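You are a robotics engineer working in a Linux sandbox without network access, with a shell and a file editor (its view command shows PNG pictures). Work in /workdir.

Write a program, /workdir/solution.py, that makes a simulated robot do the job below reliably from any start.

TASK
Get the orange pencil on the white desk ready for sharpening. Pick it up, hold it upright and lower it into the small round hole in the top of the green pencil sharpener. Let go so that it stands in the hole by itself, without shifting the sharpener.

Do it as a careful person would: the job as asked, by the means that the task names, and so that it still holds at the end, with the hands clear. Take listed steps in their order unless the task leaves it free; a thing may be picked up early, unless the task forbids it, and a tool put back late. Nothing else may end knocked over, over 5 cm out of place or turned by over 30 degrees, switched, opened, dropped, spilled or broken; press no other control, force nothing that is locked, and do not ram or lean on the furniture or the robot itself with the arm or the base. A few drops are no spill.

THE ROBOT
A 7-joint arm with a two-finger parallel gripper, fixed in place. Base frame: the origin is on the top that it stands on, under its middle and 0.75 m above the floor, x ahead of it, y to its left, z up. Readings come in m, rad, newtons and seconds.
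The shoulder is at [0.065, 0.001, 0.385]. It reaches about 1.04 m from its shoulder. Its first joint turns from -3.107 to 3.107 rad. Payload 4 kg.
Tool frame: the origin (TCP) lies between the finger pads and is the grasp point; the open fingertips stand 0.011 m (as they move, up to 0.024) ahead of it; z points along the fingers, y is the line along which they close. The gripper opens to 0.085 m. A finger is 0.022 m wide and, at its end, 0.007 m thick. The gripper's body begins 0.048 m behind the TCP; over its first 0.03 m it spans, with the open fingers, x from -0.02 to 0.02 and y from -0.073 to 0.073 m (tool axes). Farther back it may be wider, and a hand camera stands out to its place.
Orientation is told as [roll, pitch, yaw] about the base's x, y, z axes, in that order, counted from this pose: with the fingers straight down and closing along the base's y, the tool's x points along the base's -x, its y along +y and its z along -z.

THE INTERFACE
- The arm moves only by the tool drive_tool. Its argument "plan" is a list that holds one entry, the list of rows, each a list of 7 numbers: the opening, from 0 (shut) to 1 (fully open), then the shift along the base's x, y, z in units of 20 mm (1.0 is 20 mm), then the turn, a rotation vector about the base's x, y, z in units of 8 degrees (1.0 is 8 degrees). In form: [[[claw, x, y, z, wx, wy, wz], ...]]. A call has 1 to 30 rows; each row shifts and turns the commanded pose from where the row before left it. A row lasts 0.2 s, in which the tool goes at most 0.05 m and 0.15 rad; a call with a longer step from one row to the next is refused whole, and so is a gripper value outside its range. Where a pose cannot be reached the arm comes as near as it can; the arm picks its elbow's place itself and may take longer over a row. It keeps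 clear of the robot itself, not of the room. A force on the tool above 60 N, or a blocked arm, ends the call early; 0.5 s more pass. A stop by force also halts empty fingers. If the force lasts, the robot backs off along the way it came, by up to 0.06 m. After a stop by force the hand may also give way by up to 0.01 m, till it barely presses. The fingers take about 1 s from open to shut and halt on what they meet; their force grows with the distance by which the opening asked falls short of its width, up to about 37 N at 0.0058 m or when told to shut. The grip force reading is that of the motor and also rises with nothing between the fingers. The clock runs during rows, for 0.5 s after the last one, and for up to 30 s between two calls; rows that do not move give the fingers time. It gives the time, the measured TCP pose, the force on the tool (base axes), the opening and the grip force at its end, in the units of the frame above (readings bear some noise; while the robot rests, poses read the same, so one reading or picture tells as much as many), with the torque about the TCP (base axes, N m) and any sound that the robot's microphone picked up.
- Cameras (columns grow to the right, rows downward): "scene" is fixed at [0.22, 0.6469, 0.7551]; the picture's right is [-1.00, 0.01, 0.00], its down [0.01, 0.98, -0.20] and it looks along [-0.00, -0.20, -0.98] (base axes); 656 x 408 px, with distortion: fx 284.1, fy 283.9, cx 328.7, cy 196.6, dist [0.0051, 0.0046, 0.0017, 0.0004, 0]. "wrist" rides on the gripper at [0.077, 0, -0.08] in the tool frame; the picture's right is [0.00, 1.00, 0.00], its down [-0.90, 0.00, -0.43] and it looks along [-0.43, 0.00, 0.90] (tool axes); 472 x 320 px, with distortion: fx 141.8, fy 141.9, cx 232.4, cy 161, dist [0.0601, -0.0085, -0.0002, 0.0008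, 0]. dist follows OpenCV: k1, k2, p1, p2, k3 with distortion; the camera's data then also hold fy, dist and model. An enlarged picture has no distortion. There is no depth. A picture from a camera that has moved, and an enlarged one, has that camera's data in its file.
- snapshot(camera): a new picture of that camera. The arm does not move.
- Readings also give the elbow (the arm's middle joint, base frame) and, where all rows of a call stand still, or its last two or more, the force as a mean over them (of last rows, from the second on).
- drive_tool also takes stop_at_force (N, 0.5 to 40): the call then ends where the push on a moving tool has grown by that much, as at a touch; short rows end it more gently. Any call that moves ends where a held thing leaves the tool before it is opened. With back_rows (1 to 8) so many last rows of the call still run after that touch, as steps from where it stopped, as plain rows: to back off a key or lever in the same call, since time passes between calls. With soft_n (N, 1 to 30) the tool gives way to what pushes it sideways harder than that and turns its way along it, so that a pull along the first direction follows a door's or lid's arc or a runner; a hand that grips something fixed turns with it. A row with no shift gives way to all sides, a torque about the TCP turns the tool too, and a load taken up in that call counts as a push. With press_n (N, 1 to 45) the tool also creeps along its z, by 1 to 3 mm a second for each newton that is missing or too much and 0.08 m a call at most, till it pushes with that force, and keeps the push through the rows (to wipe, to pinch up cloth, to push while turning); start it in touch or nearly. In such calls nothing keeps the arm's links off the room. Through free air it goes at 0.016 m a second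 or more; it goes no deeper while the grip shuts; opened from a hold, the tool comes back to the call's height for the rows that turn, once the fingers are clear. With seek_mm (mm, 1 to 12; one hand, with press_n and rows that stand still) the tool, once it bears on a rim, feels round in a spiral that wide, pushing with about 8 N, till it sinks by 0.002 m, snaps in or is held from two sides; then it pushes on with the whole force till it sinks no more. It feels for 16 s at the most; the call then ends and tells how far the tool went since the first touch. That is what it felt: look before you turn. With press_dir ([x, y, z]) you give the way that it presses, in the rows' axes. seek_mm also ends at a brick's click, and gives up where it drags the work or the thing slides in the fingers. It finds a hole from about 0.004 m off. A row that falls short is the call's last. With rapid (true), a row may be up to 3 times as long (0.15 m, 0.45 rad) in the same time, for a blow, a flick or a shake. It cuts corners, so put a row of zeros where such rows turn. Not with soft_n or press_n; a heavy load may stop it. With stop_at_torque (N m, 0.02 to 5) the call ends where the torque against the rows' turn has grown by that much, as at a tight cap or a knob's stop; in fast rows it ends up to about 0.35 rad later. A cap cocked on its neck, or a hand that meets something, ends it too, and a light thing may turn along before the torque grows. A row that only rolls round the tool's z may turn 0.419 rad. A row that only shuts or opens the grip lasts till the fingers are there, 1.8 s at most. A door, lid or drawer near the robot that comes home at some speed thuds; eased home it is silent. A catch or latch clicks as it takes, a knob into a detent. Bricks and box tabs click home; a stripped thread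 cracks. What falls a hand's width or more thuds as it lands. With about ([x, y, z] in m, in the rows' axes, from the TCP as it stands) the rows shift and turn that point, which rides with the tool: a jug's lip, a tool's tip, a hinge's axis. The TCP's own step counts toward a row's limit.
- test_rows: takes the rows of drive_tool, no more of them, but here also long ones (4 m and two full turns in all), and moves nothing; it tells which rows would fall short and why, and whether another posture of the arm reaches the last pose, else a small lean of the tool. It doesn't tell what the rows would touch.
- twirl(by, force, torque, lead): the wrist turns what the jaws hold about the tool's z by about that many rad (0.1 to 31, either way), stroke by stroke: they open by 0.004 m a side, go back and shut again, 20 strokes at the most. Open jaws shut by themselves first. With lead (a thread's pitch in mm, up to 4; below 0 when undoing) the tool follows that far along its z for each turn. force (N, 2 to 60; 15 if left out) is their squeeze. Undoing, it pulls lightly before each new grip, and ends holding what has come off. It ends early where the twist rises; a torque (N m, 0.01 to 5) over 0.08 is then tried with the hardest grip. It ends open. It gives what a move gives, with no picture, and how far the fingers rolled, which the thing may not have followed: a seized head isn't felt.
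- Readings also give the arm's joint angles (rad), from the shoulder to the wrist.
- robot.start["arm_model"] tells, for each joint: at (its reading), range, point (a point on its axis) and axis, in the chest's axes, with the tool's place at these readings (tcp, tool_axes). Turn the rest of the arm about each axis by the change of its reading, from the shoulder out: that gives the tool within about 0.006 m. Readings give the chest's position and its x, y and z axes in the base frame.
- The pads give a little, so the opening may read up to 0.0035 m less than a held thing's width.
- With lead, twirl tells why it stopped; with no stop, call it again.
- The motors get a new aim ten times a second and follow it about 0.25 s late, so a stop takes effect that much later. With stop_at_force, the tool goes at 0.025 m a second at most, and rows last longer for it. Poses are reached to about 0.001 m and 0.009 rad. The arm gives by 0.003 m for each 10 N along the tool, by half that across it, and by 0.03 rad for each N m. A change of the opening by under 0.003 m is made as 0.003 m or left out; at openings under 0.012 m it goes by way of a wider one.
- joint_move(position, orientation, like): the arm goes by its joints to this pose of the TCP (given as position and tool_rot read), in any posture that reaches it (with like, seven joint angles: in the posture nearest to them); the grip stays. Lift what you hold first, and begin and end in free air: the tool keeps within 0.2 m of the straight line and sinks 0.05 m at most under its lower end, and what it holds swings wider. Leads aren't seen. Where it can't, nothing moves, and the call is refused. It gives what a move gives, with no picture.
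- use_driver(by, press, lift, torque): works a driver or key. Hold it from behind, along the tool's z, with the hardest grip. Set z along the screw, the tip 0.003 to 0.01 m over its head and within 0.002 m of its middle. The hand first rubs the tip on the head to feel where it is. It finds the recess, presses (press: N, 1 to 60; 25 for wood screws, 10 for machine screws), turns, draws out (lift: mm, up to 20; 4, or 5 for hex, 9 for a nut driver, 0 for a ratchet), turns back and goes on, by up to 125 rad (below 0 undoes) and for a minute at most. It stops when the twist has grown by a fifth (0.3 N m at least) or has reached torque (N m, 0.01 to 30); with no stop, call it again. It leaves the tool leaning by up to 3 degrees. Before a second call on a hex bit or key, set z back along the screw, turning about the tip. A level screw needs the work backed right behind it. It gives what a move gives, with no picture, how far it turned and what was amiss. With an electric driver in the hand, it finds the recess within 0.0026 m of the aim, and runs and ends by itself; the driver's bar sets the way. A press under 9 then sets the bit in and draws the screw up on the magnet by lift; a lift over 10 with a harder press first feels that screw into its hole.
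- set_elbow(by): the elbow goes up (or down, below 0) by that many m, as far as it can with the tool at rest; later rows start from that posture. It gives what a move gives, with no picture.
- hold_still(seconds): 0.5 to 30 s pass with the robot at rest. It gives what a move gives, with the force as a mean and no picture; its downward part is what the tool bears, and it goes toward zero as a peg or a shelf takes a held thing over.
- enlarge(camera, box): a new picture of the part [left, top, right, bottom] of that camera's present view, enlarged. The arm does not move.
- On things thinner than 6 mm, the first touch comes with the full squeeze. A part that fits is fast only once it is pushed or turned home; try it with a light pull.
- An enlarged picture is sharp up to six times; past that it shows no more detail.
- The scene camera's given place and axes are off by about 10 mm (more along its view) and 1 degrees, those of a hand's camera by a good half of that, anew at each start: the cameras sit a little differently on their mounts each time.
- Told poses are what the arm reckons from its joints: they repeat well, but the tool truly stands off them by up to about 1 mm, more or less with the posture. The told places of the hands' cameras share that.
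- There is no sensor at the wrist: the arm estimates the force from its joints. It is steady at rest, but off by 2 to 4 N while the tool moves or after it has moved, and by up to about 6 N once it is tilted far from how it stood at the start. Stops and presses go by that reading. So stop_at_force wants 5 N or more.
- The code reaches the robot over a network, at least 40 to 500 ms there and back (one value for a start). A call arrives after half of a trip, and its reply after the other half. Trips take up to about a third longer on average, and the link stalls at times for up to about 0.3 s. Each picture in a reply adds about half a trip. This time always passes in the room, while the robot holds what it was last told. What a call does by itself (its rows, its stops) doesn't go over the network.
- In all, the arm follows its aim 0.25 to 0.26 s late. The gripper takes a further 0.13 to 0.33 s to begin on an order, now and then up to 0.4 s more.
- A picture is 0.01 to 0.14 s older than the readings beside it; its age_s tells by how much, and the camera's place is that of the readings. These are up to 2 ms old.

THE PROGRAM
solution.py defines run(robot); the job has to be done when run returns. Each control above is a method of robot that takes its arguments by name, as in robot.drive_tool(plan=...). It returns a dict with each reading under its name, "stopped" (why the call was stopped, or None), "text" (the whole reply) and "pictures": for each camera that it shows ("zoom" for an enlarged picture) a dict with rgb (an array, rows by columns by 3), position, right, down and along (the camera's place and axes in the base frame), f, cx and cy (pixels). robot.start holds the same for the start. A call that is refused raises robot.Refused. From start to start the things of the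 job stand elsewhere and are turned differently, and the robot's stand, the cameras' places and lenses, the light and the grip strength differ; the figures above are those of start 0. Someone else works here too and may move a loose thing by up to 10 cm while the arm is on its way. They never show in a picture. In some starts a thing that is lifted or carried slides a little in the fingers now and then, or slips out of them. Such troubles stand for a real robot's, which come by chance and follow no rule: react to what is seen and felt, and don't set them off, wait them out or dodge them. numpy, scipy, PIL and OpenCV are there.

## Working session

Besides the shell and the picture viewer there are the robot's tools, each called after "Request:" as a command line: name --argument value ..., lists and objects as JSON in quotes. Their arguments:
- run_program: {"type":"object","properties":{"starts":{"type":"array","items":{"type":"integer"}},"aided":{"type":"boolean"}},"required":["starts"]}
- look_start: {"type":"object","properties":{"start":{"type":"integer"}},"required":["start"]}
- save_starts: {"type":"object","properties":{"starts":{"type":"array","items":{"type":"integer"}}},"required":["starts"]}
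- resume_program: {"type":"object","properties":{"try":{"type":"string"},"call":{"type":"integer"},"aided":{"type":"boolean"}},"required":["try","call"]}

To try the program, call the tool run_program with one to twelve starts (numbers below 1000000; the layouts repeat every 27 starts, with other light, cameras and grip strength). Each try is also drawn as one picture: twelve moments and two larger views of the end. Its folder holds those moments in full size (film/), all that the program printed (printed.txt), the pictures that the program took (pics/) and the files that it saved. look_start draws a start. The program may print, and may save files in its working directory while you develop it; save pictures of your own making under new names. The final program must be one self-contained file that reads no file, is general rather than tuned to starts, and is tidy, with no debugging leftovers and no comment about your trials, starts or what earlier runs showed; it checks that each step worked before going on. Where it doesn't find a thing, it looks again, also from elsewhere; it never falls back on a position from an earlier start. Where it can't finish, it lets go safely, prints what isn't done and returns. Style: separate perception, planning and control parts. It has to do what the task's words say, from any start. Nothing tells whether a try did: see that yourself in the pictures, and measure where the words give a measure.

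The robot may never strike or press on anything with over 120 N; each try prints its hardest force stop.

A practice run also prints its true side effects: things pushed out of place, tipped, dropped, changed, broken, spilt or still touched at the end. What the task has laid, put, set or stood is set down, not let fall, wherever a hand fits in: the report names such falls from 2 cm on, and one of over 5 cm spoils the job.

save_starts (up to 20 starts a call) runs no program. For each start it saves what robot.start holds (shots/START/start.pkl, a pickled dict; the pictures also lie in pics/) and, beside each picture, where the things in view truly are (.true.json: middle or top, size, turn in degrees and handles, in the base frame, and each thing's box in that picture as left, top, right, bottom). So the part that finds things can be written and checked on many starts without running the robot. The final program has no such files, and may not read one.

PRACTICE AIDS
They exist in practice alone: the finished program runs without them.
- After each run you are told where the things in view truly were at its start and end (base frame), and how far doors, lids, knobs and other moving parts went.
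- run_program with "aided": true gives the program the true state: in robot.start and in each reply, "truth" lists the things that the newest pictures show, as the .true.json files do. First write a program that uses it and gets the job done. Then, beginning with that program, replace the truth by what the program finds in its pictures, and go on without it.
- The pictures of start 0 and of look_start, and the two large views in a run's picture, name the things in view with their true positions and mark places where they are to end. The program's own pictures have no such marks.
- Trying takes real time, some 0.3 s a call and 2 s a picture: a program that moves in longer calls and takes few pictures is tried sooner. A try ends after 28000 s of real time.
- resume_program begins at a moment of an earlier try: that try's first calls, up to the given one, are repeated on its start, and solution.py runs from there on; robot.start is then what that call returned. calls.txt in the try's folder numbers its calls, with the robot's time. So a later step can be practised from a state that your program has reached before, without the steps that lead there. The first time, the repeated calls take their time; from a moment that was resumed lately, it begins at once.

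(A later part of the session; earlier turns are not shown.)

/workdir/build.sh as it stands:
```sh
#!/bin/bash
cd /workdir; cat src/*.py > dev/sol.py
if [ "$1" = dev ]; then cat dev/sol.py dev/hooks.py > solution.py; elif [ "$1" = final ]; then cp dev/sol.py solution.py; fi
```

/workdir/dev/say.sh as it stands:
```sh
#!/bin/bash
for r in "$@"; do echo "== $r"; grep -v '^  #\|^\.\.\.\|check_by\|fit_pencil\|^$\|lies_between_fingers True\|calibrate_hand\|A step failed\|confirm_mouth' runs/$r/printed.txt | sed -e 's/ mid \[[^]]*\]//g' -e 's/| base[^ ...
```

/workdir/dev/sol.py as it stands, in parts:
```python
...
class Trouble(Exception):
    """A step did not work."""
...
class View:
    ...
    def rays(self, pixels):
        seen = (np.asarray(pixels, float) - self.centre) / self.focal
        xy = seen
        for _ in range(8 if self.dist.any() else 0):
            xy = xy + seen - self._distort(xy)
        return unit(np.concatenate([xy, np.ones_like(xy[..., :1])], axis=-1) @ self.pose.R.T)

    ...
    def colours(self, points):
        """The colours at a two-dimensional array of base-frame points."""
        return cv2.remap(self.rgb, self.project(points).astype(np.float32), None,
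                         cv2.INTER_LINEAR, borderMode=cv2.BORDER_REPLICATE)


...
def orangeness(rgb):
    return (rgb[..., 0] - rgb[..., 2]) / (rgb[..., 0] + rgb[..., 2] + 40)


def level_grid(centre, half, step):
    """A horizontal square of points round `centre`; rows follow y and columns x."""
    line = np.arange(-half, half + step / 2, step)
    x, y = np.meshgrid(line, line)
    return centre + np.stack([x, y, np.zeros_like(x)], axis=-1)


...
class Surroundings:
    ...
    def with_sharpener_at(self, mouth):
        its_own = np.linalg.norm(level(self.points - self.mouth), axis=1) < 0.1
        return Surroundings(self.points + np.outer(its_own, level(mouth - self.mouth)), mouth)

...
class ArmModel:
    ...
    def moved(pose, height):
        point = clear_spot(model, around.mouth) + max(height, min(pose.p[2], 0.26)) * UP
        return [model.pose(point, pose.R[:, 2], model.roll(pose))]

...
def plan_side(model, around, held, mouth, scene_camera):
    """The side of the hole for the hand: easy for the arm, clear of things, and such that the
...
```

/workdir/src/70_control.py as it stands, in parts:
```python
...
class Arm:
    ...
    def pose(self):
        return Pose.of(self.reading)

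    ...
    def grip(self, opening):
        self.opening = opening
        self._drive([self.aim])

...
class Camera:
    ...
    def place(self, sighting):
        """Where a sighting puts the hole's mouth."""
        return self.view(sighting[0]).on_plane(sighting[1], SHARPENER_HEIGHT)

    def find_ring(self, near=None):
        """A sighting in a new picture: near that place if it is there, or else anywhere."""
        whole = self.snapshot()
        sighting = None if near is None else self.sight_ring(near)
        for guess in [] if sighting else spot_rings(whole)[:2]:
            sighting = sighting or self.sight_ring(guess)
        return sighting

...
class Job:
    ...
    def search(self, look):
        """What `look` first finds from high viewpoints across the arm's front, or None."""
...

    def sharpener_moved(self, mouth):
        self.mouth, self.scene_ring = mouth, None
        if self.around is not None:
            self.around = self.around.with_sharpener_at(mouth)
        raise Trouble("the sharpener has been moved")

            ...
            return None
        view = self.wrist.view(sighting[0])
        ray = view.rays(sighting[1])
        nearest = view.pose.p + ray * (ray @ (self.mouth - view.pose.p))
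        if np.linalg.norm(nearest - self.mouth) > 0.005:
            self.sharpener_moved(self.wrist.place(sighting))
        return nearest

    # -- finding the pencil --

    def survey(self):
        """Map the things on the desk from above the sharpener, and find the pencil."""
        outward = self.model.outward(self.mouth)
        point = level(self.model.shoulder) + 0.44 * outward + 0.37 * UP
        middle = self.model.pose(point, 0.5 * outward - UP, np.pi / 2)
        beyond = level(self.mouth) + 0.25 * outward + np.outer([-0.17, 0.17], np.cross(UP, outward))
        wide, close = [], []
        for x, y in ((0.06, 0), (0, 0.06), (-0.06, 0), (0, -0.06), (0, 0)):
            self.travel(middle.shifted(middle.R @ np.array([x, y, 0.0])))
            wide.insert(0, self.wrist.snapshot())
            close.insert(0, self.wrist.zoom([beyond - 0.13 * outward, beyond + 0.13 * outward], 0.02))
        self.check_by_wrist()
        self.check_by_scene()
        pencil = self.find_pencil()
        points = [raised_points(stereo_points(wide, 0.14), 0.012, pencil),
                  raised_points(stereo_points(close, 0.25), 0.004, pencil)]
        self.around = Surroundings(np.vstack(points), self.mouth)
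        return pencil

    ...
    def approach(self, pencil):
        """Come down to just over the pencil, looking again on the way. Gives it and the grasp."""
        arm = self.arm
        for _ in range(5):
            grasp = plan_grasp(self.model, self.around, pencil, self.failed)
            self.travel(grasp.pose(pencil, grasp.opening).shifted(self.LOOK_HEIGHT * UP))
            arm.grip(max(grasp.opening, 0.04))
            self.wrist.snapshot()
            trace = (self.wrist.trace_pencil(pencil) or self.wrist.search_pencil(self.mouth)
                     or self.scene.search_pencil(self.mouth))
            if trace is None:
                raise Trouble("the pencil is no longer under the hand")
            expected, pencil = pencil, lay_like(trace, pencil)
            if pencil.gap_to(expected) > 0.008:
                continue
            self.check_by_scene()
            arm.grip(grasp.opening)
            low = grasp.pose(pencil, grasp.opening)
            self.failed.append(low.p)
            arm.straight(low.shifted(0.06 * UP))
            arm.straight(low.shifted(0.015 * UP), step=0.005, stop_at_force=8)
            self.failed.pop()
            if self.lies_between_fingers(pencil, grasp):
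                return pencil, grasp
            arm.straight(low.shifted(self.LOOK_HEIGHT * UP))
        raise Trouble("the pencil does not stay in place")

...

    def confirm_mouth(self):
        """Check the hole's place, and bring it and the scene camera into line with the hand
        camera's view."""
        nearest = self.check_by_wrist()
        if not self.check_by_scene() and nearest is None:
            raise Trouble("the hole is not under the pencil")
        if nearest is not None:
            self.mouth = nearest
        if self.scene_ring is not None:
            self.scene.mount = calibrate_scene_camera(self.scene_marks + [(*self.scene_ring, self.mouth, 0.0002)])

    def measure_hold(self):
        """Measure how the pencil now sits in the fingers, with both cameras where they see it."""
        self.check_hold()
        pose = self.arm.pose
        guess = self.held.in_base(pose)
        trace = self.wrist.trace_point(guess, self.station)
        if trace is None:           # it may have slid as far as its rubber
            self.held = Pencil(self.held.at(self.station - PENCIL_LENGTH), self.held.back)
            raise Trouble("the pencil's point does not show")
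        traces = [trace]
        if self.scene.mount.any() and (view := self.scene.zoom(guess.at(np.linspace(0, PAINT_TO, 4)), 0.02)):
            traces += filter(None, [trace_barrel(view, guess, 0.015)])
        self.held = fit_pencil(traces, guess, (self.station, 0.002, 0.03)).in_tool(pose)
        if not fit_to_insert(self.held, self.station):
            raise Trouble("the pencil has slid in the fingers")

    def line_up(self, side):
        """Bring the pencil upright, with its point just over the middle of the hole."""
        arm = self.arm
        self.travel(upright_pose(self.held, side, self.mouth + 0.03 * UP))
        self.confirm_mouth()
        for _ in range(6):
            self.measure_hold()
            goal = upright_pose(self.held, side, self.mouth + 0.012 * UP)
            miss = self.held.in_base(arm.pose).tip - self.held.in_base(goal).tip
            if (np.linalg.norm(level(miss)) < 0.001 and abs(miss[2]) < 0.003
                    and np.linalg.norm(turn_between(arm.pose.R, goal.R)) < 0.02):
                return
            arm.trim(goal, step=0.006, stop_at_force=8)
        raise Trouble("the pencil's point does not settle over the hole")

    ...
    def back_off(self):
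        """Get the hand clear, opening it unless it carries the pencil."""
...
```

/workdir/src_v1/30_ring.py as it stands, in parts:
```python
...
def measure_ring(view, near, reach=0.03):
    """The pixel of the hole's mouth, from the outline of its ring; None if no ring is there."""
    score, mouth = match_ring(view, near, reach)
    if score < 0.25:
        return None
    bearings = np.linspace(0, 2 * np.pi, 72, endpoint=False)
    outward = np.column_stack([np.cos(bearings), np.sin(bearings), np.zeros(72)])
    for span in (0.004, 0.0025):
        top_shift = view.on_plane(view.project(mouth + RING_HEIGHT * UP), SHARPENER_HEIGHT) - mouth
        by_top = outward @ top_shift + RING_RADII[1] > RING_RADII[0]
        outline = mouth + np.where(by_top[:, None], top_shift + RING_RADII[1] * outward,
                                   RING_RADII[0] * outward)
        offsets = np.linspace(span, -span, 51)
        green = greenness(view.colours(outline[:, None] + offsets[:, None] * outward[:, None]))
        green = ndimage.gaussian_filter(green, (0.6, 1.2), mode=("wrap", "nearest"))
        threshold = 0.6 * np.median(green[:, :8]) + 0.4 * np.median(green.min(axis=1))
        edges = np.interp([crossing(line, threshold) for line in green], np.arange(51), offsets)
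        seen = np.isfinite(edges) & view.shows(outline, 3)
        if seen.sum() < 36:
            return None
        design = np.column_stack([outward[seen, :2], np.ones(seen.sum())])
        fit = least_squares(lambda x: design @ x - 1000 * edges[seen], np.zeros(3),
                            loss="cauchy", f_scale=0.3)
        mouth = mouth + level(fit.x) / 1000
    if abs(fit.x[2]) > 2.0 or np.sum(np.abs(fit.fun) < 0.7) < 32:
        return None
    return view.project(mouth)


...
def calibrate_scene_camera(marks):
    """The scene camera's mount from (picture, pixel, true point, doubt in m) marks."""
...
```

```bash
cd /workdir && python3 - <<'E'
p='src/30_ring.py'; s=open(p).read()
old="""    if abs(fit.x[2]) > 2.0 or np.sum(np.abs(fit.fun) < 0.7) < 32:
        return None
"""
new="""    round_enough = abs(fit.x[2]) <= 2.0 and np.sum(np.abs(fit.fun) < 0.7) >= 32
    grey_inside = np.median(orangeness(view.colours(level_grid(mouth, 0.006, 0.001)))) < 0.12
    if not (round_enough and grey_inside):
        return None
"""
assert old in s; s=s.replace(old,new); open(p,'w').write(s)

p='src/70_control.py'; s=open(p).read()
old=s[s.index("    def sharpener_moved(self, mouth):"):s.index("    # -- finding the pencil --")]
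new='''    def note_mouth(self, mouth):
        """Take note that the sharpener now stands elsewhere."""
        self.mouth, self.scene_ring = mouth, None
        if self.around is not None:
            self.around = self.around.with_sharpener_at(mouth)

    def check_by_wrist(self):
        """Look at the hole with the hand camera, and follow the sharpener if it has been moved.
        Gives the place on the line of sight nearest to the mouth, or None if it does not show."""
        sighting = self.wrist.find_ring(self.mouth)
        if sighting is None:
            return None
        view = self.wrist.view(sighting[0])
        ray = view.rays(sighting[1])
        nearest = view.pose.p + ray * (ray @ (self.mouth - view.pose.p))
        if np.linalg.norm(nearest - self.mouth) < 0.005:
            return nearest
        self.note_mouth(self.wrist.place(sighting))
        return self.mouth

    def check_by_scene(self):
        """Whether the scene camera sees the hole where it saw it before; None if it is hidden."""
        sighting = self.scene.find_ring(self.mouth)
        if sighting is None:
            return None
        before = self.mouth if self.scene_ring is None else self.scene.place(self.scene_ring)
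        in_place = np.linalg.norm(self.scene.place(sighting) - before) < (0.005 if self.scene_ring else 0.06)
        if in_place:
            self.scene_ring = sighting
        return bool(in_place)

    def find_sharpener_again(self):
        if self.search(self.check_by_wrist) is None:
            raise Trouble("the sharpener's hole was not found")

'''
s=s.replace(old,new)

old="""            self.check_by_scene()
            arm.grip(grasp.opening)
"""
new="""            arm.grip(grasp.opening)
"""
assert old in s; s=s.replace(old,new)

old=s[s.index("    def confirm_mouth(self):"):s.index("    def measure_hold(self):")]
new='''    def confirm_mouth(self):
        """Check that the hole is under the pencil, and bring its place and the scene camera into
        line with the hand camera's view."""
        expected, nearest = self.mouth, self.check_by_wrist()
        in_place = self.check_by_scene()
        if nearest is None and not in_place:
            self.back_off()
            self.find_sharpener_again()
            raise Trouble("the hole did not show under the pencil")
        if nearest is not None:
            self.mouth = nearest
        if np.linalg.norm(self.mouth - expected) > 0.005:
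            raise Trouble("the sharpener has been moved")
        if self.scene_ring is not None:
            self.scene.mount = calibrate_scene_camera(self.scene_marks + [(*self.scene_ring, self.mouth, 0.0002)])

'''
s=s.replace(old,new)

old="""            self.measure_hold()
        side = plan_side("""
new="""            self.measure_hold()
        if self.check_by_scene() is False:
            self.find_sharpener_again()
        side = plan_side("""
assert old in s; s=s.replace(old,new)
open(p,'w').write(s)
E
./build.sh; python3 dev/r2.py | head -20; grep -n "calibrate mount\|TRUE" runs/012_start*/printed.txt | grep confirm_mouth | cut -c1-200
```

```text
scene 124 none 27
[[ 0.043  0.06   0.047  0.    -0.16 ]
 [ 0.044  0.069  0.049  0.    -0.16 ]
 [ 0.079  0.107  0.113  0.    -0.09 ]
 [ 0.125  0.157  0.19   0.12   0.006]
 [ 0.127  0.159  0.195  0.17   0.019]]
wrist 243 none 8
[[ 0.002  0.017  0.046  0.    -0.159]
 [ 0.007  0.037  0.066  0.    -0.158]
 [ 0.085  0.131  0.133  0.    -0.078]
 [ 0.286  0.535  0.175  0.01   0.012]
 [ 0.921  1.005  0.189  0.028  0.025]]
runs/012_start28/printed.txt:47:* confirm_mouth mouth [299.9 371.  125.4] scene True [ 4.7 -5.9  9.2 13.1  2.7 -3.8] TRUE [0.3, 0.371, 0.085]
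runs/012_start32/printed.txt:46:* confirm_mouth mouth [264.1 336.6 124.5] scene True [  0.6  11.2   6.3 -19.7   3.9  -1.5] TRUE [0.265, 0.336, 0.085]
runs/012_start34/printed.txt:50:* confirm_mouth mouth [194.  334.9 125.9] scene True [  1.8   1.1 -14.8  -5.3   1.3   0.2] TRUE [0.194, 0.336, 0.085]
runs/012_start36/printed.txt:45:* confirm_mouth mouth [231.  370.9 124.9] scene True [ 5.1 -2.6  7.   0.4 13.  -0.1] TRUE [0.23, 0.371, 0.085]
runs/012_start37/printed.txt:72:* confirm_mouth mouth [194.8 335.6 125.1] scene True [-2.4  5.3 10.6 -2.6 -0.8 -1.8] TRUE [0.194, 0.336, 0.085]
runs/012_start40/printed.txt:51:* confirm_mouth mouth [265.3 406.5 125.3] scene True [-2.7 -1.6 12.   5.  -5.6 17.4] TRUE [0.265, 0.407, 0.085]
runs/012_start41/printed.txt:52:* confirm_mouth mouth [264.4 335.8 125.3] scene True [ 2.6 -2.6 -1.3  7.3 -0.6 -1.2] TRUE [0.265, 0.336, 0.085]
runs/012_start44/printed.txt:44:* confirm_mouth mouth [228.6 371.9 125.6] scene True [ 3.5 -5.5 -9.  10.9  6.6 -5.2] TRUE [0.23, 0.371, 0.085]
runs/012_start46/printed.txt:59:* confirm_mouth mouth [230.  370.8 125.2] scene True [ 0.3  2.2 13.6 -6.5  9.2 -3.8] TRUE [0.23, 0.371, 0.085]
runs/012_start48/printed.txt:58:* confirm_mouth mouth [230.7 370.5 125.2] scene True [-10.1   2.5  -9.3  -4.6 -20.1  -9.5] TRUE [0.23, 0.371, 0.085]
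runs/012_start49/printed.txt:48:* confirm_mouth mouth [230.4 371.5 125. ] scene True [-1.7  3.2  8.7 -3.9  0.   5.8] TRUE [0.23, 0.371, 0.085]
```

```bash
cd /workdir && python3 - <<'E'
p='src/70_control.py'; s=open(p).read()
old=s[s.index("        before = self.mouth if self.scene_ring is None"):s.index("    def find_sharpener_again(self):")]
new='''        before, slack = (self.scene.place(self.scene_ring), 0.005) if self.scene_ring else (self.mouth, 0.06)
        self.scene_ring = sighting if np.linalg.norm(self.scene.place(sighting) - before) < slack else None
        return self.scene_ring is not None

'''
s=s.replace(old,new); open(p,'w').write(s)
E
./build.sh dev && python3 -c "import ast;ast.parse(open('solution.py').read())"; sed -n '/def note_mouth/,/finding the pencil/p' src/70_control.py
```

```text
    def note_mouth(self, mouth):
        """Take note that the sharpener now stands elsewhere."""
        self.mouth, self.scene_ring = mouth, None
        if self.around is not None:
            self.around = self.around.with_sharpener_at(mouth)

    def check_by_wrist(self):
        """Look at the hole with the hand camera, and follow the sharpener if it has been moved.
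        Gives the place on the line of sight nearest to the mouth, or None if it does not show."""
        sighting = self.wrist.find_ring(self.mouth)
        if sighting is None:
            return None
        view = self.wrist.view(sighting[0])
        ray = view.rays(sighting[1])
        nearest = view.pose.p + ray * (ray @ (self.mouth - view.pose.p))
        if np.linalg.norm(nearest - self.mouth) < 0.005:
            return nearest
        self.note_mouth(self.wrist.place(sighting))
        return self.mouth

    def check_by_scene(self):
        """Whether the scene camera sees the hole where it saw it before; None if it is hidden."""
        sighting = self.scene.find_ring(self.mouth)
        if sighting is None:
            return None
        before, slack = (self.scene.place(self.scene_ring), 0.005) if self.scene_ring else (self.mouth, 0.06)
        self.scene_ring = sighting if np.linalg.norm(self.scene.place(sighting) - before) < slack else None
        return self.scene_ring is not None

    def find_sharpener_again(self):
        if self.search(self.check_by_wrist) is None:
            raise Trouble("the sharpener's hole was not found")

    # -- finding the pencil --
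```

Request:
run_program --starts '[31,23,25,26,54,56,57,60]' --aided true

```text
start 31: the program ran to its end; ended at 281 s after 314 calls; force stops 0; side effects: none; picture: runs/013_start31/film.png
truly, at the start (base frame, m): pencil middle [0.399, 0.63, 0.004], turned 138.0 degrees; sharpener hole top [0.265, 0.336, 0.085], turned 45.0 degrees; sharpener crank middle [0.223, 0.294, 0.122], turned to 0.0 degrees (shut 0.0, open 360.0); pencil sharpener middle [0.265, 0.336, 0.063], turned -135.0 degrees; shavings drawer middle [0.239, 0.362, 0.028], slid to 0.0 (shut 0.0, open 0.052)
truly, at the end (base frame, m): pencil middle [0.452, 0.647, 0.004], turned 138.0 degrees; sharpener hole top [0.265, 0.336, 0.085], turned 45.0 degrees; sharpener crank middle [0.223, 0.294, 0.122], turned to 0.0 degrees (shut 0.0, open 360.0); pencil sharpener middle [0.265, 0.336, 0.063], turned -135.0 degrees; shavings drawer middle [0.239, 0.362, 0.028], slid to 0.0 (shut 0.0, open 0.052); eraser middle [0.353, 0.566, 0.006], turned -115.0 degrees; banded card bundle middle [0.523, 0.525, 0.025], turned -143.0 degrees; banded card bundle middle [0.547, 0.493, 0.025], turned -143.0 degrees
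truly, parts that move: sharpener crank turns from 0 (shut) to 360 (open) degrees: 0 at the start, 0 to 0 on the way, 0 at the end; shavings drawer slides from 0 (shut) to 52 (open) mm: 0 at the start, 0 to 0 on the way, 0 at the end
























































































































































































































































































































































































































































































































































































































































































































































































































































































































































































































































































































































































































































































































































































































































































































































































































































































































































































































































































































































































































































































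SUMMARY ['the pencil is no longer under the hand', 'the hand does not fit round the pencil where ', 'the hand does not fit round the pencil where ', 'the hand does not fit round the pencil where ', 'the hand does not fit round the pencil where ', 'the hand does not fit round the pencil where ', 'the hand does not fit round the pencil where ', 'the hand does not fit round the pencil where ', 'the hand does not fit round the pencil where ', 'the hand does not fit round the pencil where ']

start 23: the program ran to its end; ended at 172 s after 172 calls; force stops 0; side effects: none; picture: runs/013_start23/film.png
truly, at the start (base frame, m): pencil middle [0.411, 0.495, 0.004], turned -135.0 degrees; sharpener hole top [0.23, 0.301, 0.085], turned 45.0 degrees; sharpener crank middle [0.188, 0.259, 0.122], turned to 0.0 degrees (shut 0.0, open 360.0); pencil sharpener middle [0.23, 0.301, 0.063], turned -135.0 degrees; shavings drawer middle [0.204, 0.326, 0.028], slid to 0.0 (shut 0.0, open 0.052)
truly, at the end (base frame, m): pencil middle [0.229, 0.294, 0.171], turned 88.0 degrees; sharpener hole top [0.23, 0.301, 0.085], turned 45.0 degrees; sharpener crank middle [0.188, 0.259, 0.122], turned to 0.0 degrees (shut 0.0, open 360.0); pencil sharpener middle [0.23, 0.301, 0.063], turned -135.0 degrees; shavings drawer middle [0.204, 0.326, 0.028], slid to 0.0 (shut 0.0, open 0.052); eraser middle [0.318, 0.53, 0.006], turned -115.0 degrees
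truly, parts that move: sharpener crank turns from 0 (shut) to 360 (open) degrees: 0 at the start, 0 to 0 on the way, 0 at the end; shavings drawer slides from 0 (shut) to 52 (open) mm: 0 at the start, 0 to 0 on the way, 0 at the end






















































































































































































































































































































































































































































































































































































































































































































































































































































































































































































































































































































































































































































































































































































































































































































































































































































































































































































































































































































































































































































































































































































































































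
































































































































































































































































































































SUMMARY None

start 25: the program ran to its end; ended at 110 s after 107 calls; force stops 0; side effects: none; picture: runs/013_start25/film.png
truly, at the start (base frame, m): pencil middle [0.312, 0.659, 0.004], turned -28.0 degrees; sharpener hole top [0.194, 0.336, 0.085], turned 45.0 degrees; sharpener crank middle [0.153, 0.294, 0.122], turned to 0.0 degrees (shut 0.0, open 360.0); pencil sharpener middle [0.194, 0.336, 0.063], turned -135.0 degrees; shavings drawer middle [0.169, 0.362, 0.028], slid to 0.0 (shut 0.0, open 0.052); eraser middle [0.283, 0.566, 0.006], turned -115.0 degrees
truly, at the end (base frame, m): pencil middle [0.197, 0.338, 0.171], turned -133.0 degrees; sharpener hole top [0.194, 0.336, 0.085], turned 45.0 degrees; sharpener crank middle [0.153, 0.294, 0.122], turned to 0.0 degrees (shut 0.0, open 360.0); pencil sharpener middle [0.194, 0.336, 0.063], turned -135.0 degrees; shavings drawer middle [0.169, 0.362, 0.028], slid to 0.0 (shut 0.0, open 0.052); banded card bundle middle [0.525, 0.429, 0.025], turned -143.0 degrees; banded card bundle middle [0.501, 0.461, 0.025], turned -143.0 degrees; banded card bundle middle [0.477, 0.493, 0.025], turned -143.0 degrees; card tray middle [0.502, 0.46, 0.025], turned -143.0 degrees; banded card bundle middle [0.453, 0.525, 0.025], turned -143.0 degrees; eraser middle [0.283, 0.566, 0.006], turned -115.0 degrees
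truly, parts that move: sharpener crank turns from 0 (shut) to 360 (open) degrees: 0 at the start, 0 to 0 on the way, 0 at the end; shavings drawer slides from 0 (shut) to 52 (open) mm: 0 at the start, 0 to 0 on the way, 0 at the end






















































































































































































































































































































































































































































































































































































































































































































































































































































































































































































































































































































































































































































































































































































































































































































































































































































































































































































































































































































































































































































































































































































































































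
































































































































































































































































































































SUMMARY None

start 26: the program ran to its end; ended at 128 s after 118 calls; force stops 0; side effects: none; picture: runs/013_start26/film.png
truly, at the start (base frame, m): pencil middle [0.354, 0.4, 0.004], turned -82.0 degrees; sharpener hole top [0.194, 0.336, 0.085], turned 45.0 degrees; paper floor lamp middle [0.446, -0.191, 0.105], turned -45.0 degrees; book middle [0.769, -0.166, 0.412], turned -135.0 degrees; book middle [0.744, -0.198, 0.416], turned -135.0 degrees; book middle [0.79, -0.157, 0.414], turned -135.0 degrees; book middle [0.766, -0.192, 0.417], turned -135.0 degrees; book middle [0.804, -0.145, 0.412], turned -135.0 degrees; sharpener crank middle [0.153, 0.294, 0.122], turned to 0.0 degrees (shut 0.0, open 360.0)
truly, at the end (base frame, m): pencil middle [0.193, 0.329, 0.171], turned 75.0 degrees; sharpener hole top [0.194, 0.336, 0.085], turned 45.0 degrees; sharpener crank middle [0.153, 0.294, 0.122], turned to 0.0 degrees (shut 0.0, open 360.0); pencil sharpener middle [0.194, 0.336, 0.063], turned -135.0 degrees; shavings drawer middle [0.169, 0.362, 0.028], slid to 0.0 (shut 0.0, open 0.052); banded card bundle middle [0.525, 0.429, 0.025], turned -143.0 degrees; banded card bundle middle [0.501, 0.461, 0.025], turned -143.0 degrees; banded card bundle middle [0.477, 0.493, 0.025], turned -143.0 degrees; card tray middle [0.502, 0.46, 0.025], turned -143.0 degrees; banded card bundle middle [0.453, 0.525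, 0.025], turned -143.0 degrees
truly, parts that move: sharpener crank turns from 0 (shut) to 360 (open) degrees: 0 at the start, 0 to 0 on the way, 0 at the end; shavings drawer slides from 0 (shut) to 52 (open) mm: 0 at the start, 0 to 0 on the way, 0 at the end






















































































































































































































































































































































































































































































































































































































































































































































































































































































































































































































































































































































































































































































































































































































































































































































































































































































































































































































































































































































































































































































































































































































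
































































































































































































































































































































































SUMMARY None

start 54: the program ran to its end; ended at 154 s after 131 calls; force stops 0; side effects: none; picture: runs/013_start54/film.png
truly, at the start (base frame, m): pencil middle [0.359, 0.621, 0.004], turned -18.0 degrees; sharpener hole top [0.23, 0.301, 0.085], turned 45.0 degrees; sharpener crank middle [0.188, 0.259, 0.122], turned to 0.0 degrees (shut 0.0, open 360.0); pencil sharpener middle [0.23, 0.301, 0.063], turned -135.0 degrees; shavings drawer middle [0.204, 0.326, 0.028], slid to 0.0 (shut 0.0, open 0.052); banded card bundle middle [0.536, 0.426, 0.025], turned -143.0 degrees; banded card bundle middle [0.512, 0.458, 0.025], turned -143.0 degrees; banded card bundle middle [0.56, 0.394, 0.025], turned -143.0 degrees; banded card bundle middle [0.488, 0.49, 0.025], turned -143.0 degrees; card tray middle [0.537, 0.424, 0.025], turned -143.0 degrees; eraser middle [0.318, 0.53, 0.006], turned -115.0 degrees
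truly, at the end (base frame, m): pencil middle [0.233, 0.303, 0.171], turned -131.0 degrees; sharpener hole top [0.23, 0.301, 0.085], turned 45.0 degrees; sharpener crank middle [0.188, 0.259, 0.122], turned to 0.0 degrees (shut 0.0, open 360.0); pencil sharpener middle [0.23, 0.301, 0.063], turned -135.0 degrees; shavings drawer middle [0.204, 0.326, 0.028], slid to 0.0 (shut 0.0, open 0.052); eraser middle [0.318, 0.53, 0.006], turned -115.0 degrees
truly, parts that move: sharpener crank turns from 0 (shut) to 360 (open) degrees: 0 at the start, 0 to 0 on the way, 0 at the end; shavings drawer slides from 0 (shut) to 52 (open) mm: 0 at the start, 0 to 0 on the way, 0 at the end; desk left drawer slides from 0 (shut) to 320 (open) mm: 0 at the start, 0 to 0 on the way, 0 at the end



































































































































































































































































































































































































































































































































































































































































































































































































































































































































































































































































































































































































































































































































































































































































































































































































































































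






































































































































































































































































































































































































































































































































































































































































































































































































































































SUMMARY ['stopped in row 8: the force on the tool chang']

start 56: the program ran to its end; ended at 119 s after 100 calls; force stops 0; side effects: none; picture: runs/013_start56/film.png
truly, at the start (base frame, m): pencil middle [0.412, 0.435, 0.004], turned -44.0 degrees; sharpener hole top [0.265, 0.407, 0.085], turned 45.0 degrees; sharpener crank middle [0.223, 0.365, 0.122], turned to 0.0 degrees (shut 0.0, open 360.0); pencil sharpener middle [0.265, 0.407, 0.063], turned -135.0 degrees; shavings drawer middle [0.239, 0.432, 0.028], slid to 0.0 (shut 0.0, open 0.052)
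truly, at the end (base frame, m): pencil middle [0.263, 0.398, 0.17], turned 71.0 degrees; sharpener hole top [0.265, 0.407, 0.085], turned 45.0 degrees; sharpener crank middle [0.223, 0.365, 0.122], turned to -0.0 degrees (shut 0.0, open 360.0); pencil sharpener middle [0.265, 0.407, 0.063], turned -135.0 degrees; shavings drawer middle [0.239, 0.432, 0.028], slid to 0.0 (shut 0.0, open 0.052); banded card bundle middle [0.596, 0.5, 0.025], turned -143.0 degrees; banded card bundle middle [0.571, 0.532, 0.025], turned -143.0 degrees; banded card bundle middle [0.547, 0.564, 0.025], turned -143.0 degrees; card tray middle [0.573, 0.53, 0.025], turned -143.0 degrees; banded card bundle middle [0.523, 0.596, 0.025], turned -143.0 degrees; eraser middle [0.353, 0.636, 0.006], turned -115.0 degrees
truly, parts that move: sharpener crank turns from 0 (shut) to 360 (open) degrees: 0 at the start, 0 to 0 on the way, -0 at the end; shavings drawer slides from 0 (shut) to 52 (open) mm: 0 at the start, 0 to 0 on the way, 0 at the end














































































































































































































































































































































































































































































































































































































































































































































































































































































































































































































































































































































































































































































































































































































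








































































































































































































































































































































































































































































































































































































































































































































































































































































































































































































































































































































































SUMMARY None

start 57: the program ran to its end; ended at 295 s after 221 calls; force stops 0; side effects: none; picture: runs/013_start57/film.png
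truly, at the start (base frame, m): pencil middle [0.44, 0.609, 0.004], turned -130.0 degrees; sharpener hole top [0.265, 0.407, 0.085], turned 45.0 degrees; paper floor lamp middle [0.516, -0.12, 0.105], turned -45.0 degrees; pencil sharpener middle [0.265, 0.407, 0.063], turned -135.0 degrees; banded card bundle middle [0.596, 0.5, 0.025], turned -143.0 degrees; banded card bundle middle [0.571, 0.532, 0.025], turned -143.0 degrees; card tray middle [0.573, 0.53, 0.025], turned -143.0 degrees
truly, at the end (base frame, m): pencil middle [0.265, 0.401, 0.171], turned 76.0 degrees; sharpener hole top [0.265, 0.407, 0.085], turned 45.0 degrees; sharpener crank middle [0.223, 0.365, 0.122], turned to 0.0 degrees (shut 0.0, open 360.0); pencil sharpener middle [0.265, 0.407, 0.063], turned -135.0 degrees; banded card bundle middle [0.596, 0.5, 0.025], turned -143.0 degrees; banded card bundle middle [0.571, 0.532, 0.025], turned -143.0 degrees; banded card bundle middle [0.547, 0.564, 0.025], turned -143.0 degrees; card tray middle [0.573, 0.53, 0.025], turned -143.0 degrees; banded card bundle middle [0.523, 0.596, 0.025], turned -143.0 degrees; eraser middle [0.353, 0.636, 0.006], turned -115.0 degrees
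truly, parts that move: sharpener crank turns from 0 (shut) to 360 (open) degrees: 0 at the start, 0 to 0 on the way, 0 at the end; shavings drawer slides from 0 (shut) to 52 (open) mm: 0 at the start, 0 to 0 on the way, 0 at the end; desk left drawer slides from 0 (shut) to 320 (open) mm: 0 at the start, 0 to 0 on the way, 0 at the end













































































































































































































































































































































































































































































































































































































































































































































































































































































































































































































































































































































































































































































































































































































































































































































































































































































































































































































































































































































































































































































































































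




























































































































































































































































































































































































SUMMARY ['stopped in row 6: the held thing left the too']

start 60: the program ran to its end; ended at 201 s after 187 calls; force stops 0; side effects: none; picture: runs/013_start60/film.png
truly, at the start (base frame, m): pencil middle [0.374, 0.687, 0.004], turned -55.0 degrees; sharpener hole top [0.265, 0.336, 0.085], turned 45.0 degrees; sharpener crank middle [0.223, 0.294, 0.122], turned to 0.0 degrees (shut 0.0, open 360.0); pencil sharpener middle [0.265, 0.336, 0.063], turned -135.0 degrees; banded card bundle middle [0.596, 0.429, 0.025], turned -143.0 degrees; banded card bundle middle [0.571, 0.461, 0.025], turned -143.0 degrees; shavings drawer middle [0.239, 0.362, 0.028], slid to 0.0 (shut 0.0, open 0.052); banded card bundle middle [0.547, 0.493, 0.025], turned -143.0 degrees; card tray middle [0.573, 0.46, 0.025], turned -143.0 degrees; banded card bundle middle [0.523, 0.525, 0.025], turned -143.0 degrees
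truly, at the end (base frame, m): pencil middle [0.269, 0.334, 0.171], turned 153.0 degrees; sharpener hole top [0.265, 0.336, 0.085], turned 45.0 degrees; sharpener crank middle [0.222, 0.295, 0.122], turned to 2.4 degrees (shut 0.0, open 360.0); pencil sharpener middle [0.265, 0.336, 0.063], turned -135.0 degrees; shavings drawer middle [0.239, 0.362, 0.028], slid to -0.0 (shut 0.0, open 0.052); eraser middle [0.353, 0.566, 0.006], turned -115.0 degrees
truly, parts that move: sharpener crank turns from 0 (shut) to 360 (open) degrees: 0 at the start, 0 to 2.4 on the way, 2.4 at the end; shavings drawer slides from 0 (shut) to 52 (open) mm: 0 at the start, 0 to 0 on the way, -0 at the end; desk left drawer slides from 0 (shut) to 320 (open) mm: 0 at the start, 0 to 0 on the way, 0 at the end



























































































































































































































































































































































































































































































































































































































































































































































































































































































































































































































































































































































































































































































































































































































































































































































































































































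



























































































































































































































































































































































































































































































































































































































































































































































































































































































SUMMARY ["the pencil's point does not show"]
```

```bash
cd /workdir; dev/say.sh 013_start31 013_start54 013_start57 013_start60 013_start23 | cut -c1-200
```

```text
== 013_start31
* calibrate mount [ 4.2  3.9 -5.5  8.2 -6.8  7.6] mouth [265.1 334.9 125.5]
* find_pencil tip [333.9 687.8   3.7] back [ 748.2 -663.5    0. ]TRUE [0.399, 0.63, 0.004] yaw 138.0 tilt 0 z [0.0, 0.008]
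* plan_grasp st 0.060 lean 7 w 0.060 off -0.022 gap 0.0112
* lies_between_fingers False
* plan_grasp st 0.060 lean 7 w 0.060 off -0.022 gap 0.0112
* TROUBLE in ['pick', 'approach'] the pencil is no longer under the hand
* find_pencil tip [386.8 706.1   3.7] back [ 740.5 -672.1    0. ]TRUE [0.452, 0.647, 0.004] yaw 138.0 tilt 0 z [0.0, 0.008]
* TROUBLE in ['pick', 'approach', 'plan_grasp'] the hand does not fit round the pencil where it lies
* find_pencil tip [386.5 705.9   3.7] back [ 739.1 -673.6   -0. ]TRUE [0.452, 0.647, 0.004] yaw 138.0 tilt 0 z [0.0, 0.008]
* TROUBLE in ['pick', 'approach', 'plan_grasp'] the hand does not fit round the pencil where it lies
* find_pencil tip [386.8 706.1   3.7] back [ 740.5 -672.1    0. ]TRUE [0.452, 0.647, 0.004] yaw 138.0 tilt 0 z [0.0, 0.008]
* TROUBLE in ['pick', 'approach', 'plan_grasp'] the hand does not fit round the pencil where it lies
* find_pencil tip [387.9 705.1   3.7] back [ 740.5 -672.1   -0. ]TRUE [0.452, 0.647, 0.004] yaw 138.0 tilt 0 z [0.0, 0.008]
* TROUBLE in ['pick', 'approach', 'plan_grasp'] the hand does not fit round the pencil where it lies
* find_pencil tip [386.7 705.9   3.7] back [ 740.5 -672.1    0. ]TRUE [0.452, 0.647, 0.004] yaw 138.0 tilt 0 z [0.0, 0.008]
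* TROUBLE in ['pick', 'approach', 'plan_grasp'] the hand does not fit round the pencil where it lies
* find_pencil tip [387.9 705.1   3.7] back [ 740.5 -672.1   -0. ]TRUE [0.452, 0.647, 0.004] yaw 138.0 tilt 0 z [0.0, 0.008]
* TROUBLE in ['pick', 'approach', 'plan_grasp'] the hand does not fit round the pencil where it lies
* find_pencil tip [386.8 706.2   3.7] back [ 739.1 -673.6    0. ]TRUE [0.452, 0.647, 0.004] yaw 138.0 tilt 0 z [0.0, 0.008]
* TROUBLE in ['pick', 'approach', 'plan_grasp'] the hand does not fit round the pencil where it lies
* find_pencil tip [386.7 705.9   3.7] back [ 740.5 -672.1    0. ]TRUE [0.452, 0.647, 0.004] yaw 138.0 tilt 0 z [0.0, 0.008]
* TROUBLE in ['pick', 'approach', 'plan_grasp'] the hand does not fit round the pencil where it lies
* find_pencil tip [386.7 705.9   3.7] back [ 740.5 -672.1    0. ]TRUE [0.452, 0.647, 0.004] yaw 138.0 tilt 0 z [0.0, 0.008]
* TROUBLE in ['pick', 'approach', 'plan_grasp'] the hand does not fit round the pencil where it lies
Not done: the pencil is not standing in the sharpener.
SUMMARY ['the pencil is no longer under the hand', 'the hand does not fit round the pencil where ', 'the hand does not fit round the pencil where ', 'the hand does not fit round the pencil where ', 't
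== 013_start54
* calibrate mount [  2.4  -1.2  -1.8  -3.1   0.5 -10.9] mouth [229.9 301.5 125.4]
* find_pencil tip [443.1 594.8   3.7] back [-949.3  314.3    0. ]TRUE [0.359, 0.621, 0.004] yaw -18.0 tilt 0 z [0.0, 0.008]
* plan_grasp st 0.130 lean 22 w 0.028 off 0.000 gap 0.0090
* approach tip [444.5 594.3   3.7] back [-949.3  314.3    0. ]TRUE [0.359, 0.621, 0.004] yaw -18.0 tilt 0 z [0.0, 0.008]
* pick held tip [109.    0.9  68.4] back [-929.    -6.8 -370. ] | tip-mouth [212.4 292.8 -92. ] TRUE [0.359, 0.621, 0.033] yaw -19.0 tilt 1 z [0.03, 0.037]
* plan_side az-45 121 scene az-45 71
* measure_hold held tip [107.7   3.6  68.5] back [-928.9  -28.  -369.2] | tip-mouth [ 0.9  2.2 30.7] TRUE [0.23, 0.302, 0.243] yaw 62.0 tilt 90 z [0.157, 0.329]
* measure_hold held tip [107.4   3.6  68.5] back [-927.5  -28.1 -372.7] | tip-mouth [-0.3  1.1 12.5] TRUE [0.229, 0.302, 0.225] yaw 27.0 tilt 90 z [0.139, 0.311]
* measure_hold held tip [107.7   3.7  68.4] back [-927.8  -29.3 -371.8] | tip-mouth [ 1.2 -0.6 12.3] TRUE [0.23, 0.301, 0.225] yaw -60.0 tilt 90 z [0.139, 0.311]
* measure_hold held tip [107.9   3.9  68.5] back [-928.1  -30.4 -371.1] | tip-mouth [ 0.2 -0.  11.1] TRUE [0.23, 0.302, 0.224] yaw -109.0 tilt 90 z [0.138, 0.31]
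* TROUBLE in ['insert'] stopped in row 8: the force on the tool changed by as much as was asked; the commanded pose now lies on the row's line, as far along as the tool got
* measure_hold held tip [107.9   3.8  68.4] back [-928.6  -29.6 -369.8] | tip-mouth [-1.  -0.1 66. ] TRUE [0.228, 0.302, 0.278] yaw -125.0 tilt 90 z [0.192, 0.365]
* plan_side az-45 121 scene az-45 70
* measure_hold held tip [107.8   4.3  68. ] back [-929.8  -34.  -366.6] | tip-mouth [-0.3 -0.1 30.1] TRUE [0.229, 0.301, 0.243] yaw -131.0 tilt 90 z [0.157, 0.329]
* measure_hold held tip [107.7   4.6  67.3] back [-930.4  -36.3 -364.9] | tip-mouth [-0.4  1.3 12.2] TRUE [0.229, 0.303, 0.224] yaw -49.0 tilt 90 z [0.138, 0.31]
* measure_hold held tip [108.3   4.1  67.9] back [-929.3  -32.1 -367.9] | tip-mouth [ 0.9  0.3 11.4] TRUE [0.23, 0.302, 0.224] yaw -45.0 tilt 90 z [0.138, 0.31]
* stands_in_hole TrueTRUE [0.233, 0.303, 0.171] yaw -131.0 tilt 89 z [0.085, 0.257]
The pencil stands in the sharpener.
SUMMARY ['stopped in row 8: the force on the tool chang']
== 013_start57
* calibrate mount [-3.6 -0.1  6.6 14.7 -7.2  1.4] mouth [265.3 407.3 125.7]
* find_pencil tip [384.2 543.    3.7] back [646.3 763.    0. ]TRUE [0.44, 0.609, 0.004] yaw -130.0 tilt 0 z [0.0, 0.008]
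* plan_grasp st 0.060 lean 7 w 0.028 off 0.000 gap 0.0167
* lies_between_fingers False
* plan_grasp st 0.060 lean 7 w 0.028 off 0.000 gap 0.0176
* plan_grasp st 0.060 lean 15 w 0.020 off 0.000 gap 0.0163
* approach tip [335.3 515.9   3.7] back [647.5 762.1   0. ]TRUE [0.391, 0.583, 0.004] yaw -130.0 tilt 0 z [0.0, 0.008]
* pick held tip [47.  -0.3 36. ] back [-966.4    5.9 -257.1] | tip-mouth [ 70.8 109.  -92.2] TRUE [0.391, 0.582, 0.034] yaw -130.0 tilt 26 z [0.029, 0.039]
* plan_side az-45 129 scene az-45 85
* TROUBLE in ['insert', 'line_up'] stopped in row 6: the held thing left the tool; the commanded pose is now the measured one
* find_pencil tip [326.6 521.4   3.7] back [823.5 567.4   0. ]TRUE [0.398, 0.57, 0.004] yaw -146.0 tilt 36 z [-0.002, 0.009]
* plan_grasp st 0.130 lean 0 w 0.040 off 0.012 gap 0.0110
* approach tip [325.7 520.9   3.7] back [825.2 564.8   0. ]TRUE [0.398, 0.57, 0.004] yaw -146.0 tilt 36 z [-0.002, 0.009]
* pick held tip [130.2  -0.   20.9] back [-1000.    -0.     0.] | tip-mouth [ 53.4 123.5 -92.7] TRUE [0.39, 0.58, 0.034] yaw -146.0 tilt 25 z [0.029, 0.039]
* lay_down 
* find_pencil tip [209.9 642.3   3.7] back [ 689.4 -724.4    0. ]TRUE [0.27, 0.577, 0.004] yaw 133.0 tilt 36 z [-0.002, 0.009]
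* plan_grasp st 0.080 lean 15 w 0.028 off 0.000 gap 0.0405
* approach tip [210.  642.4   3.7] back [ 690.5 -723.3    0. ]TRUE [0.27, 0.577, 0.004] yaw 133.0 tilt 36 z [-0.002, 0.009]
* pick held tip [65.8  1.8 41.4] back [-964.8  -23.4 -261.8] | tip-mouth [-53.  235.4 -92. ] TRUE [0.271, 0.578, 0.034] yaw 133.0 tilt 18 z [0.029, 0.039]
* plan_side az-45 -66 scene az-45 85
* measure_hold held tip [64.1 -0.9 41. ] back [-964.7   10.8 -263.1] | tip-mouth [ 0.4  2.4 32.5] TRUE [0.265, 0.407, 0.244] yaw 65.0 tilt 90 z [0.158, 0.33]
* measure_hold held tip [63.9 -0.8 41. ] back [-964.7   10.  -263.1] | tip-mouth [-0.5  0.7 12.2] TRUE [0.265, 0.408, 0.223] yaw -100.0 tilt 90 z [0.137, 0.309]
* stands_in_hole TrueTRUE [0.265, 0.401, 0.171] yaw 76.0 tilt 92 z [0.085, 0.257]
The pencil stands in the sharpener.
SUMMARY ['stopped in row 6: the held thing left the too']
== 013_start60
* calibrate mount [  1.9  -3.6 -12.8   1.2  -3.9  -0.4] mouth [263.9 336.4 125.1]
* find_pencil tip [421.6 615.3   3.7] back [-570.1  821.5    0. ]TRUE [0.374, 0.687, 0.004] yaw -55.0 tilt 0 z [0.0, 0.008]
* plan_grasp st 0.080 lean 0 w 0.085 off 0.035 gap 0.0040
* approach tip [423.5 613.6   3.7] back [-568.8  822.4    0. ]TRUE [0.374, 0.687, 0.004] yaw -55.0 tilt 0 z [0.0, 0.008]
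* pick held tip [76.6  1.2 21. ] back [-999.9  -15.8    5. ] | tip-mouth [127.4 259.3 -95.4] TRUE [0.344, 0.666, 0.03] yaw -55.0 tilt 54 z [0.025, 0.035]
* plan_side az-45 -101 scene az-45 95
* TROUBLE in ['insert', 'line_up', 'measure_hold'] the pencil's point does not show
* lay_down 
* find_pencil tip [306.8 509.4   3.7] back [ 859.3 -511.5    0. ]TRUE [0.385, 0.463, 0.004] yaw 149.0 tilt 108 z [-0.001, 0.009]
* plan_grasp st 0.070 lean 15 w 0.028 off 0.000 gap 0.0245
* approach tip [306.8 509.4   3.7] back [ 858.5 -512.8    0. ]TRUE [0.385, 0.463, 0.004] yaw 149.0 tilt 108 z [-0.001, 0.009]
* pick held tip [54.4 -1.1 38.4] back [-966.3   16.2 -257. ] | tip-mouth [ 45.4 170.6 -92.7] TRUE [0.385, 0.463, 0.033] yaw 149.0 tilt 108 z [0.028, 0.038]
* plan_side az-45 119 scene az-45 96
* measure_hold held tip [53.6 -0.5 37.3] back [-964.7    6.8 -263.3] | tip-mouth [-0.8  1.2 31.6] TRUE [0.264, 0.336, 0.243] yaw 77.0 tilt 89 z [0.157, 0.329]
* measure_hold held tip [53.5 -1.1 36.3] back [-962.1   14.  -272.2] | tip-mouth [-0.6  0.4 11.4] TRUE [0.266, 0.336, 0.223] yaw -132.0 tilt 90 z [0.137, 0.309]
* stands_in_hole TrueTRUE [0.269, 0.334, 0.171] yaw 153.0 tilt 90 z [0.085, 0.257]
The pencil stands in the sharpener.
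SUMMARY ["the pencil's point does not show"]
== 013_start23
* calibrate mount [ 2.5 -0.4  2.3  1.7 -7.5 -4.1] mouth [230.4 300.1 125.6]
* find_pencil tip [349.3 432.9   3.7] back [712.7 701.5   0. ]TRUE [0.411, 0.495, 0.004] yaw -135.0 tilt 0 z [0.0, 0.008]
* plan_grasp st 0.060 lean 7 w 0.028 off 0.000 gap 0.0143
* approach tip [349.5 432.7   3.7] back [716.  698.1   0. ]TRUE [0.411, 0.495, 0.004] yaw -135.0 tilt 0 z [0.0, 0.008]
* pick held tip [47.5 -0.8 27.5] back [-993.1   13.7 -116.7] | tip-mouth [121.3 133.5 -91.4] TRUE [0.412, 0.494, 0.034] yaw -136.0 tilt 21 z [0.029, 0.039]
* lay_down 
* find_pencil tip [401.  426.2   3.7] back [-988.2  153.3    0. ]TRUE [0.312, 0.44, 0.004] yaw -9.0 tilt 0 z [0.0, 0.008]
* plan_grasp st 0.080 lean 15 w 0.028 off 0.000 gap 0.0332
* lies_between_fingers False
* plan_grasp st 0.080 lean 15 w 0.028 off 0.000 gap 0.0332
* plan_grasp st 0.080 lean 15 w 0.028 off 0.000 gap 0.0434
* approach tip [468.1 378.2   3.7] back [-986.4  164.2    0. ]TRUE [0.379, 0.393, 0.004] yaw -9.0 tilt 0 z [0.0, 0.008]
* pick held tip [64.7 -0.3 40.9] back [-965.1    3.8 -261.9] | tip-mouth [235.4  79.3 -91.2] TRUE [0.379, 0.393, 0.034] yaw -9.0 tilt 26 z [0.029, 0.04]
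* plan_side az-45 101 scene az-45 20
* measure_hold held tip [63.2 -0.9 40.2] back [-962.2   11.7 -272.1] | tip-mouth [ 0.  -1.1 32.2] TRUE [0.231, 0.3, 0.243] yaw -122.0 tilt 90 z [0.157, 0.329]
* measure_hold held tip [63.4 -1.2 40.6] back [-961.6   15.5 -274.1] | tip-mouth [-0.3 -0.3 11.6] TRUE [0.231, 0.3, 0.223] yaw 146.0 tilt 89 z [0.137, 0.309]
* stands_in_hole TrueTRUE [0.229, 0.294, 0.171] yaw 88.0 tilt 86 z [0.085, 0.257]
The pencil stands in the sharpener.
SUMMARY None
```

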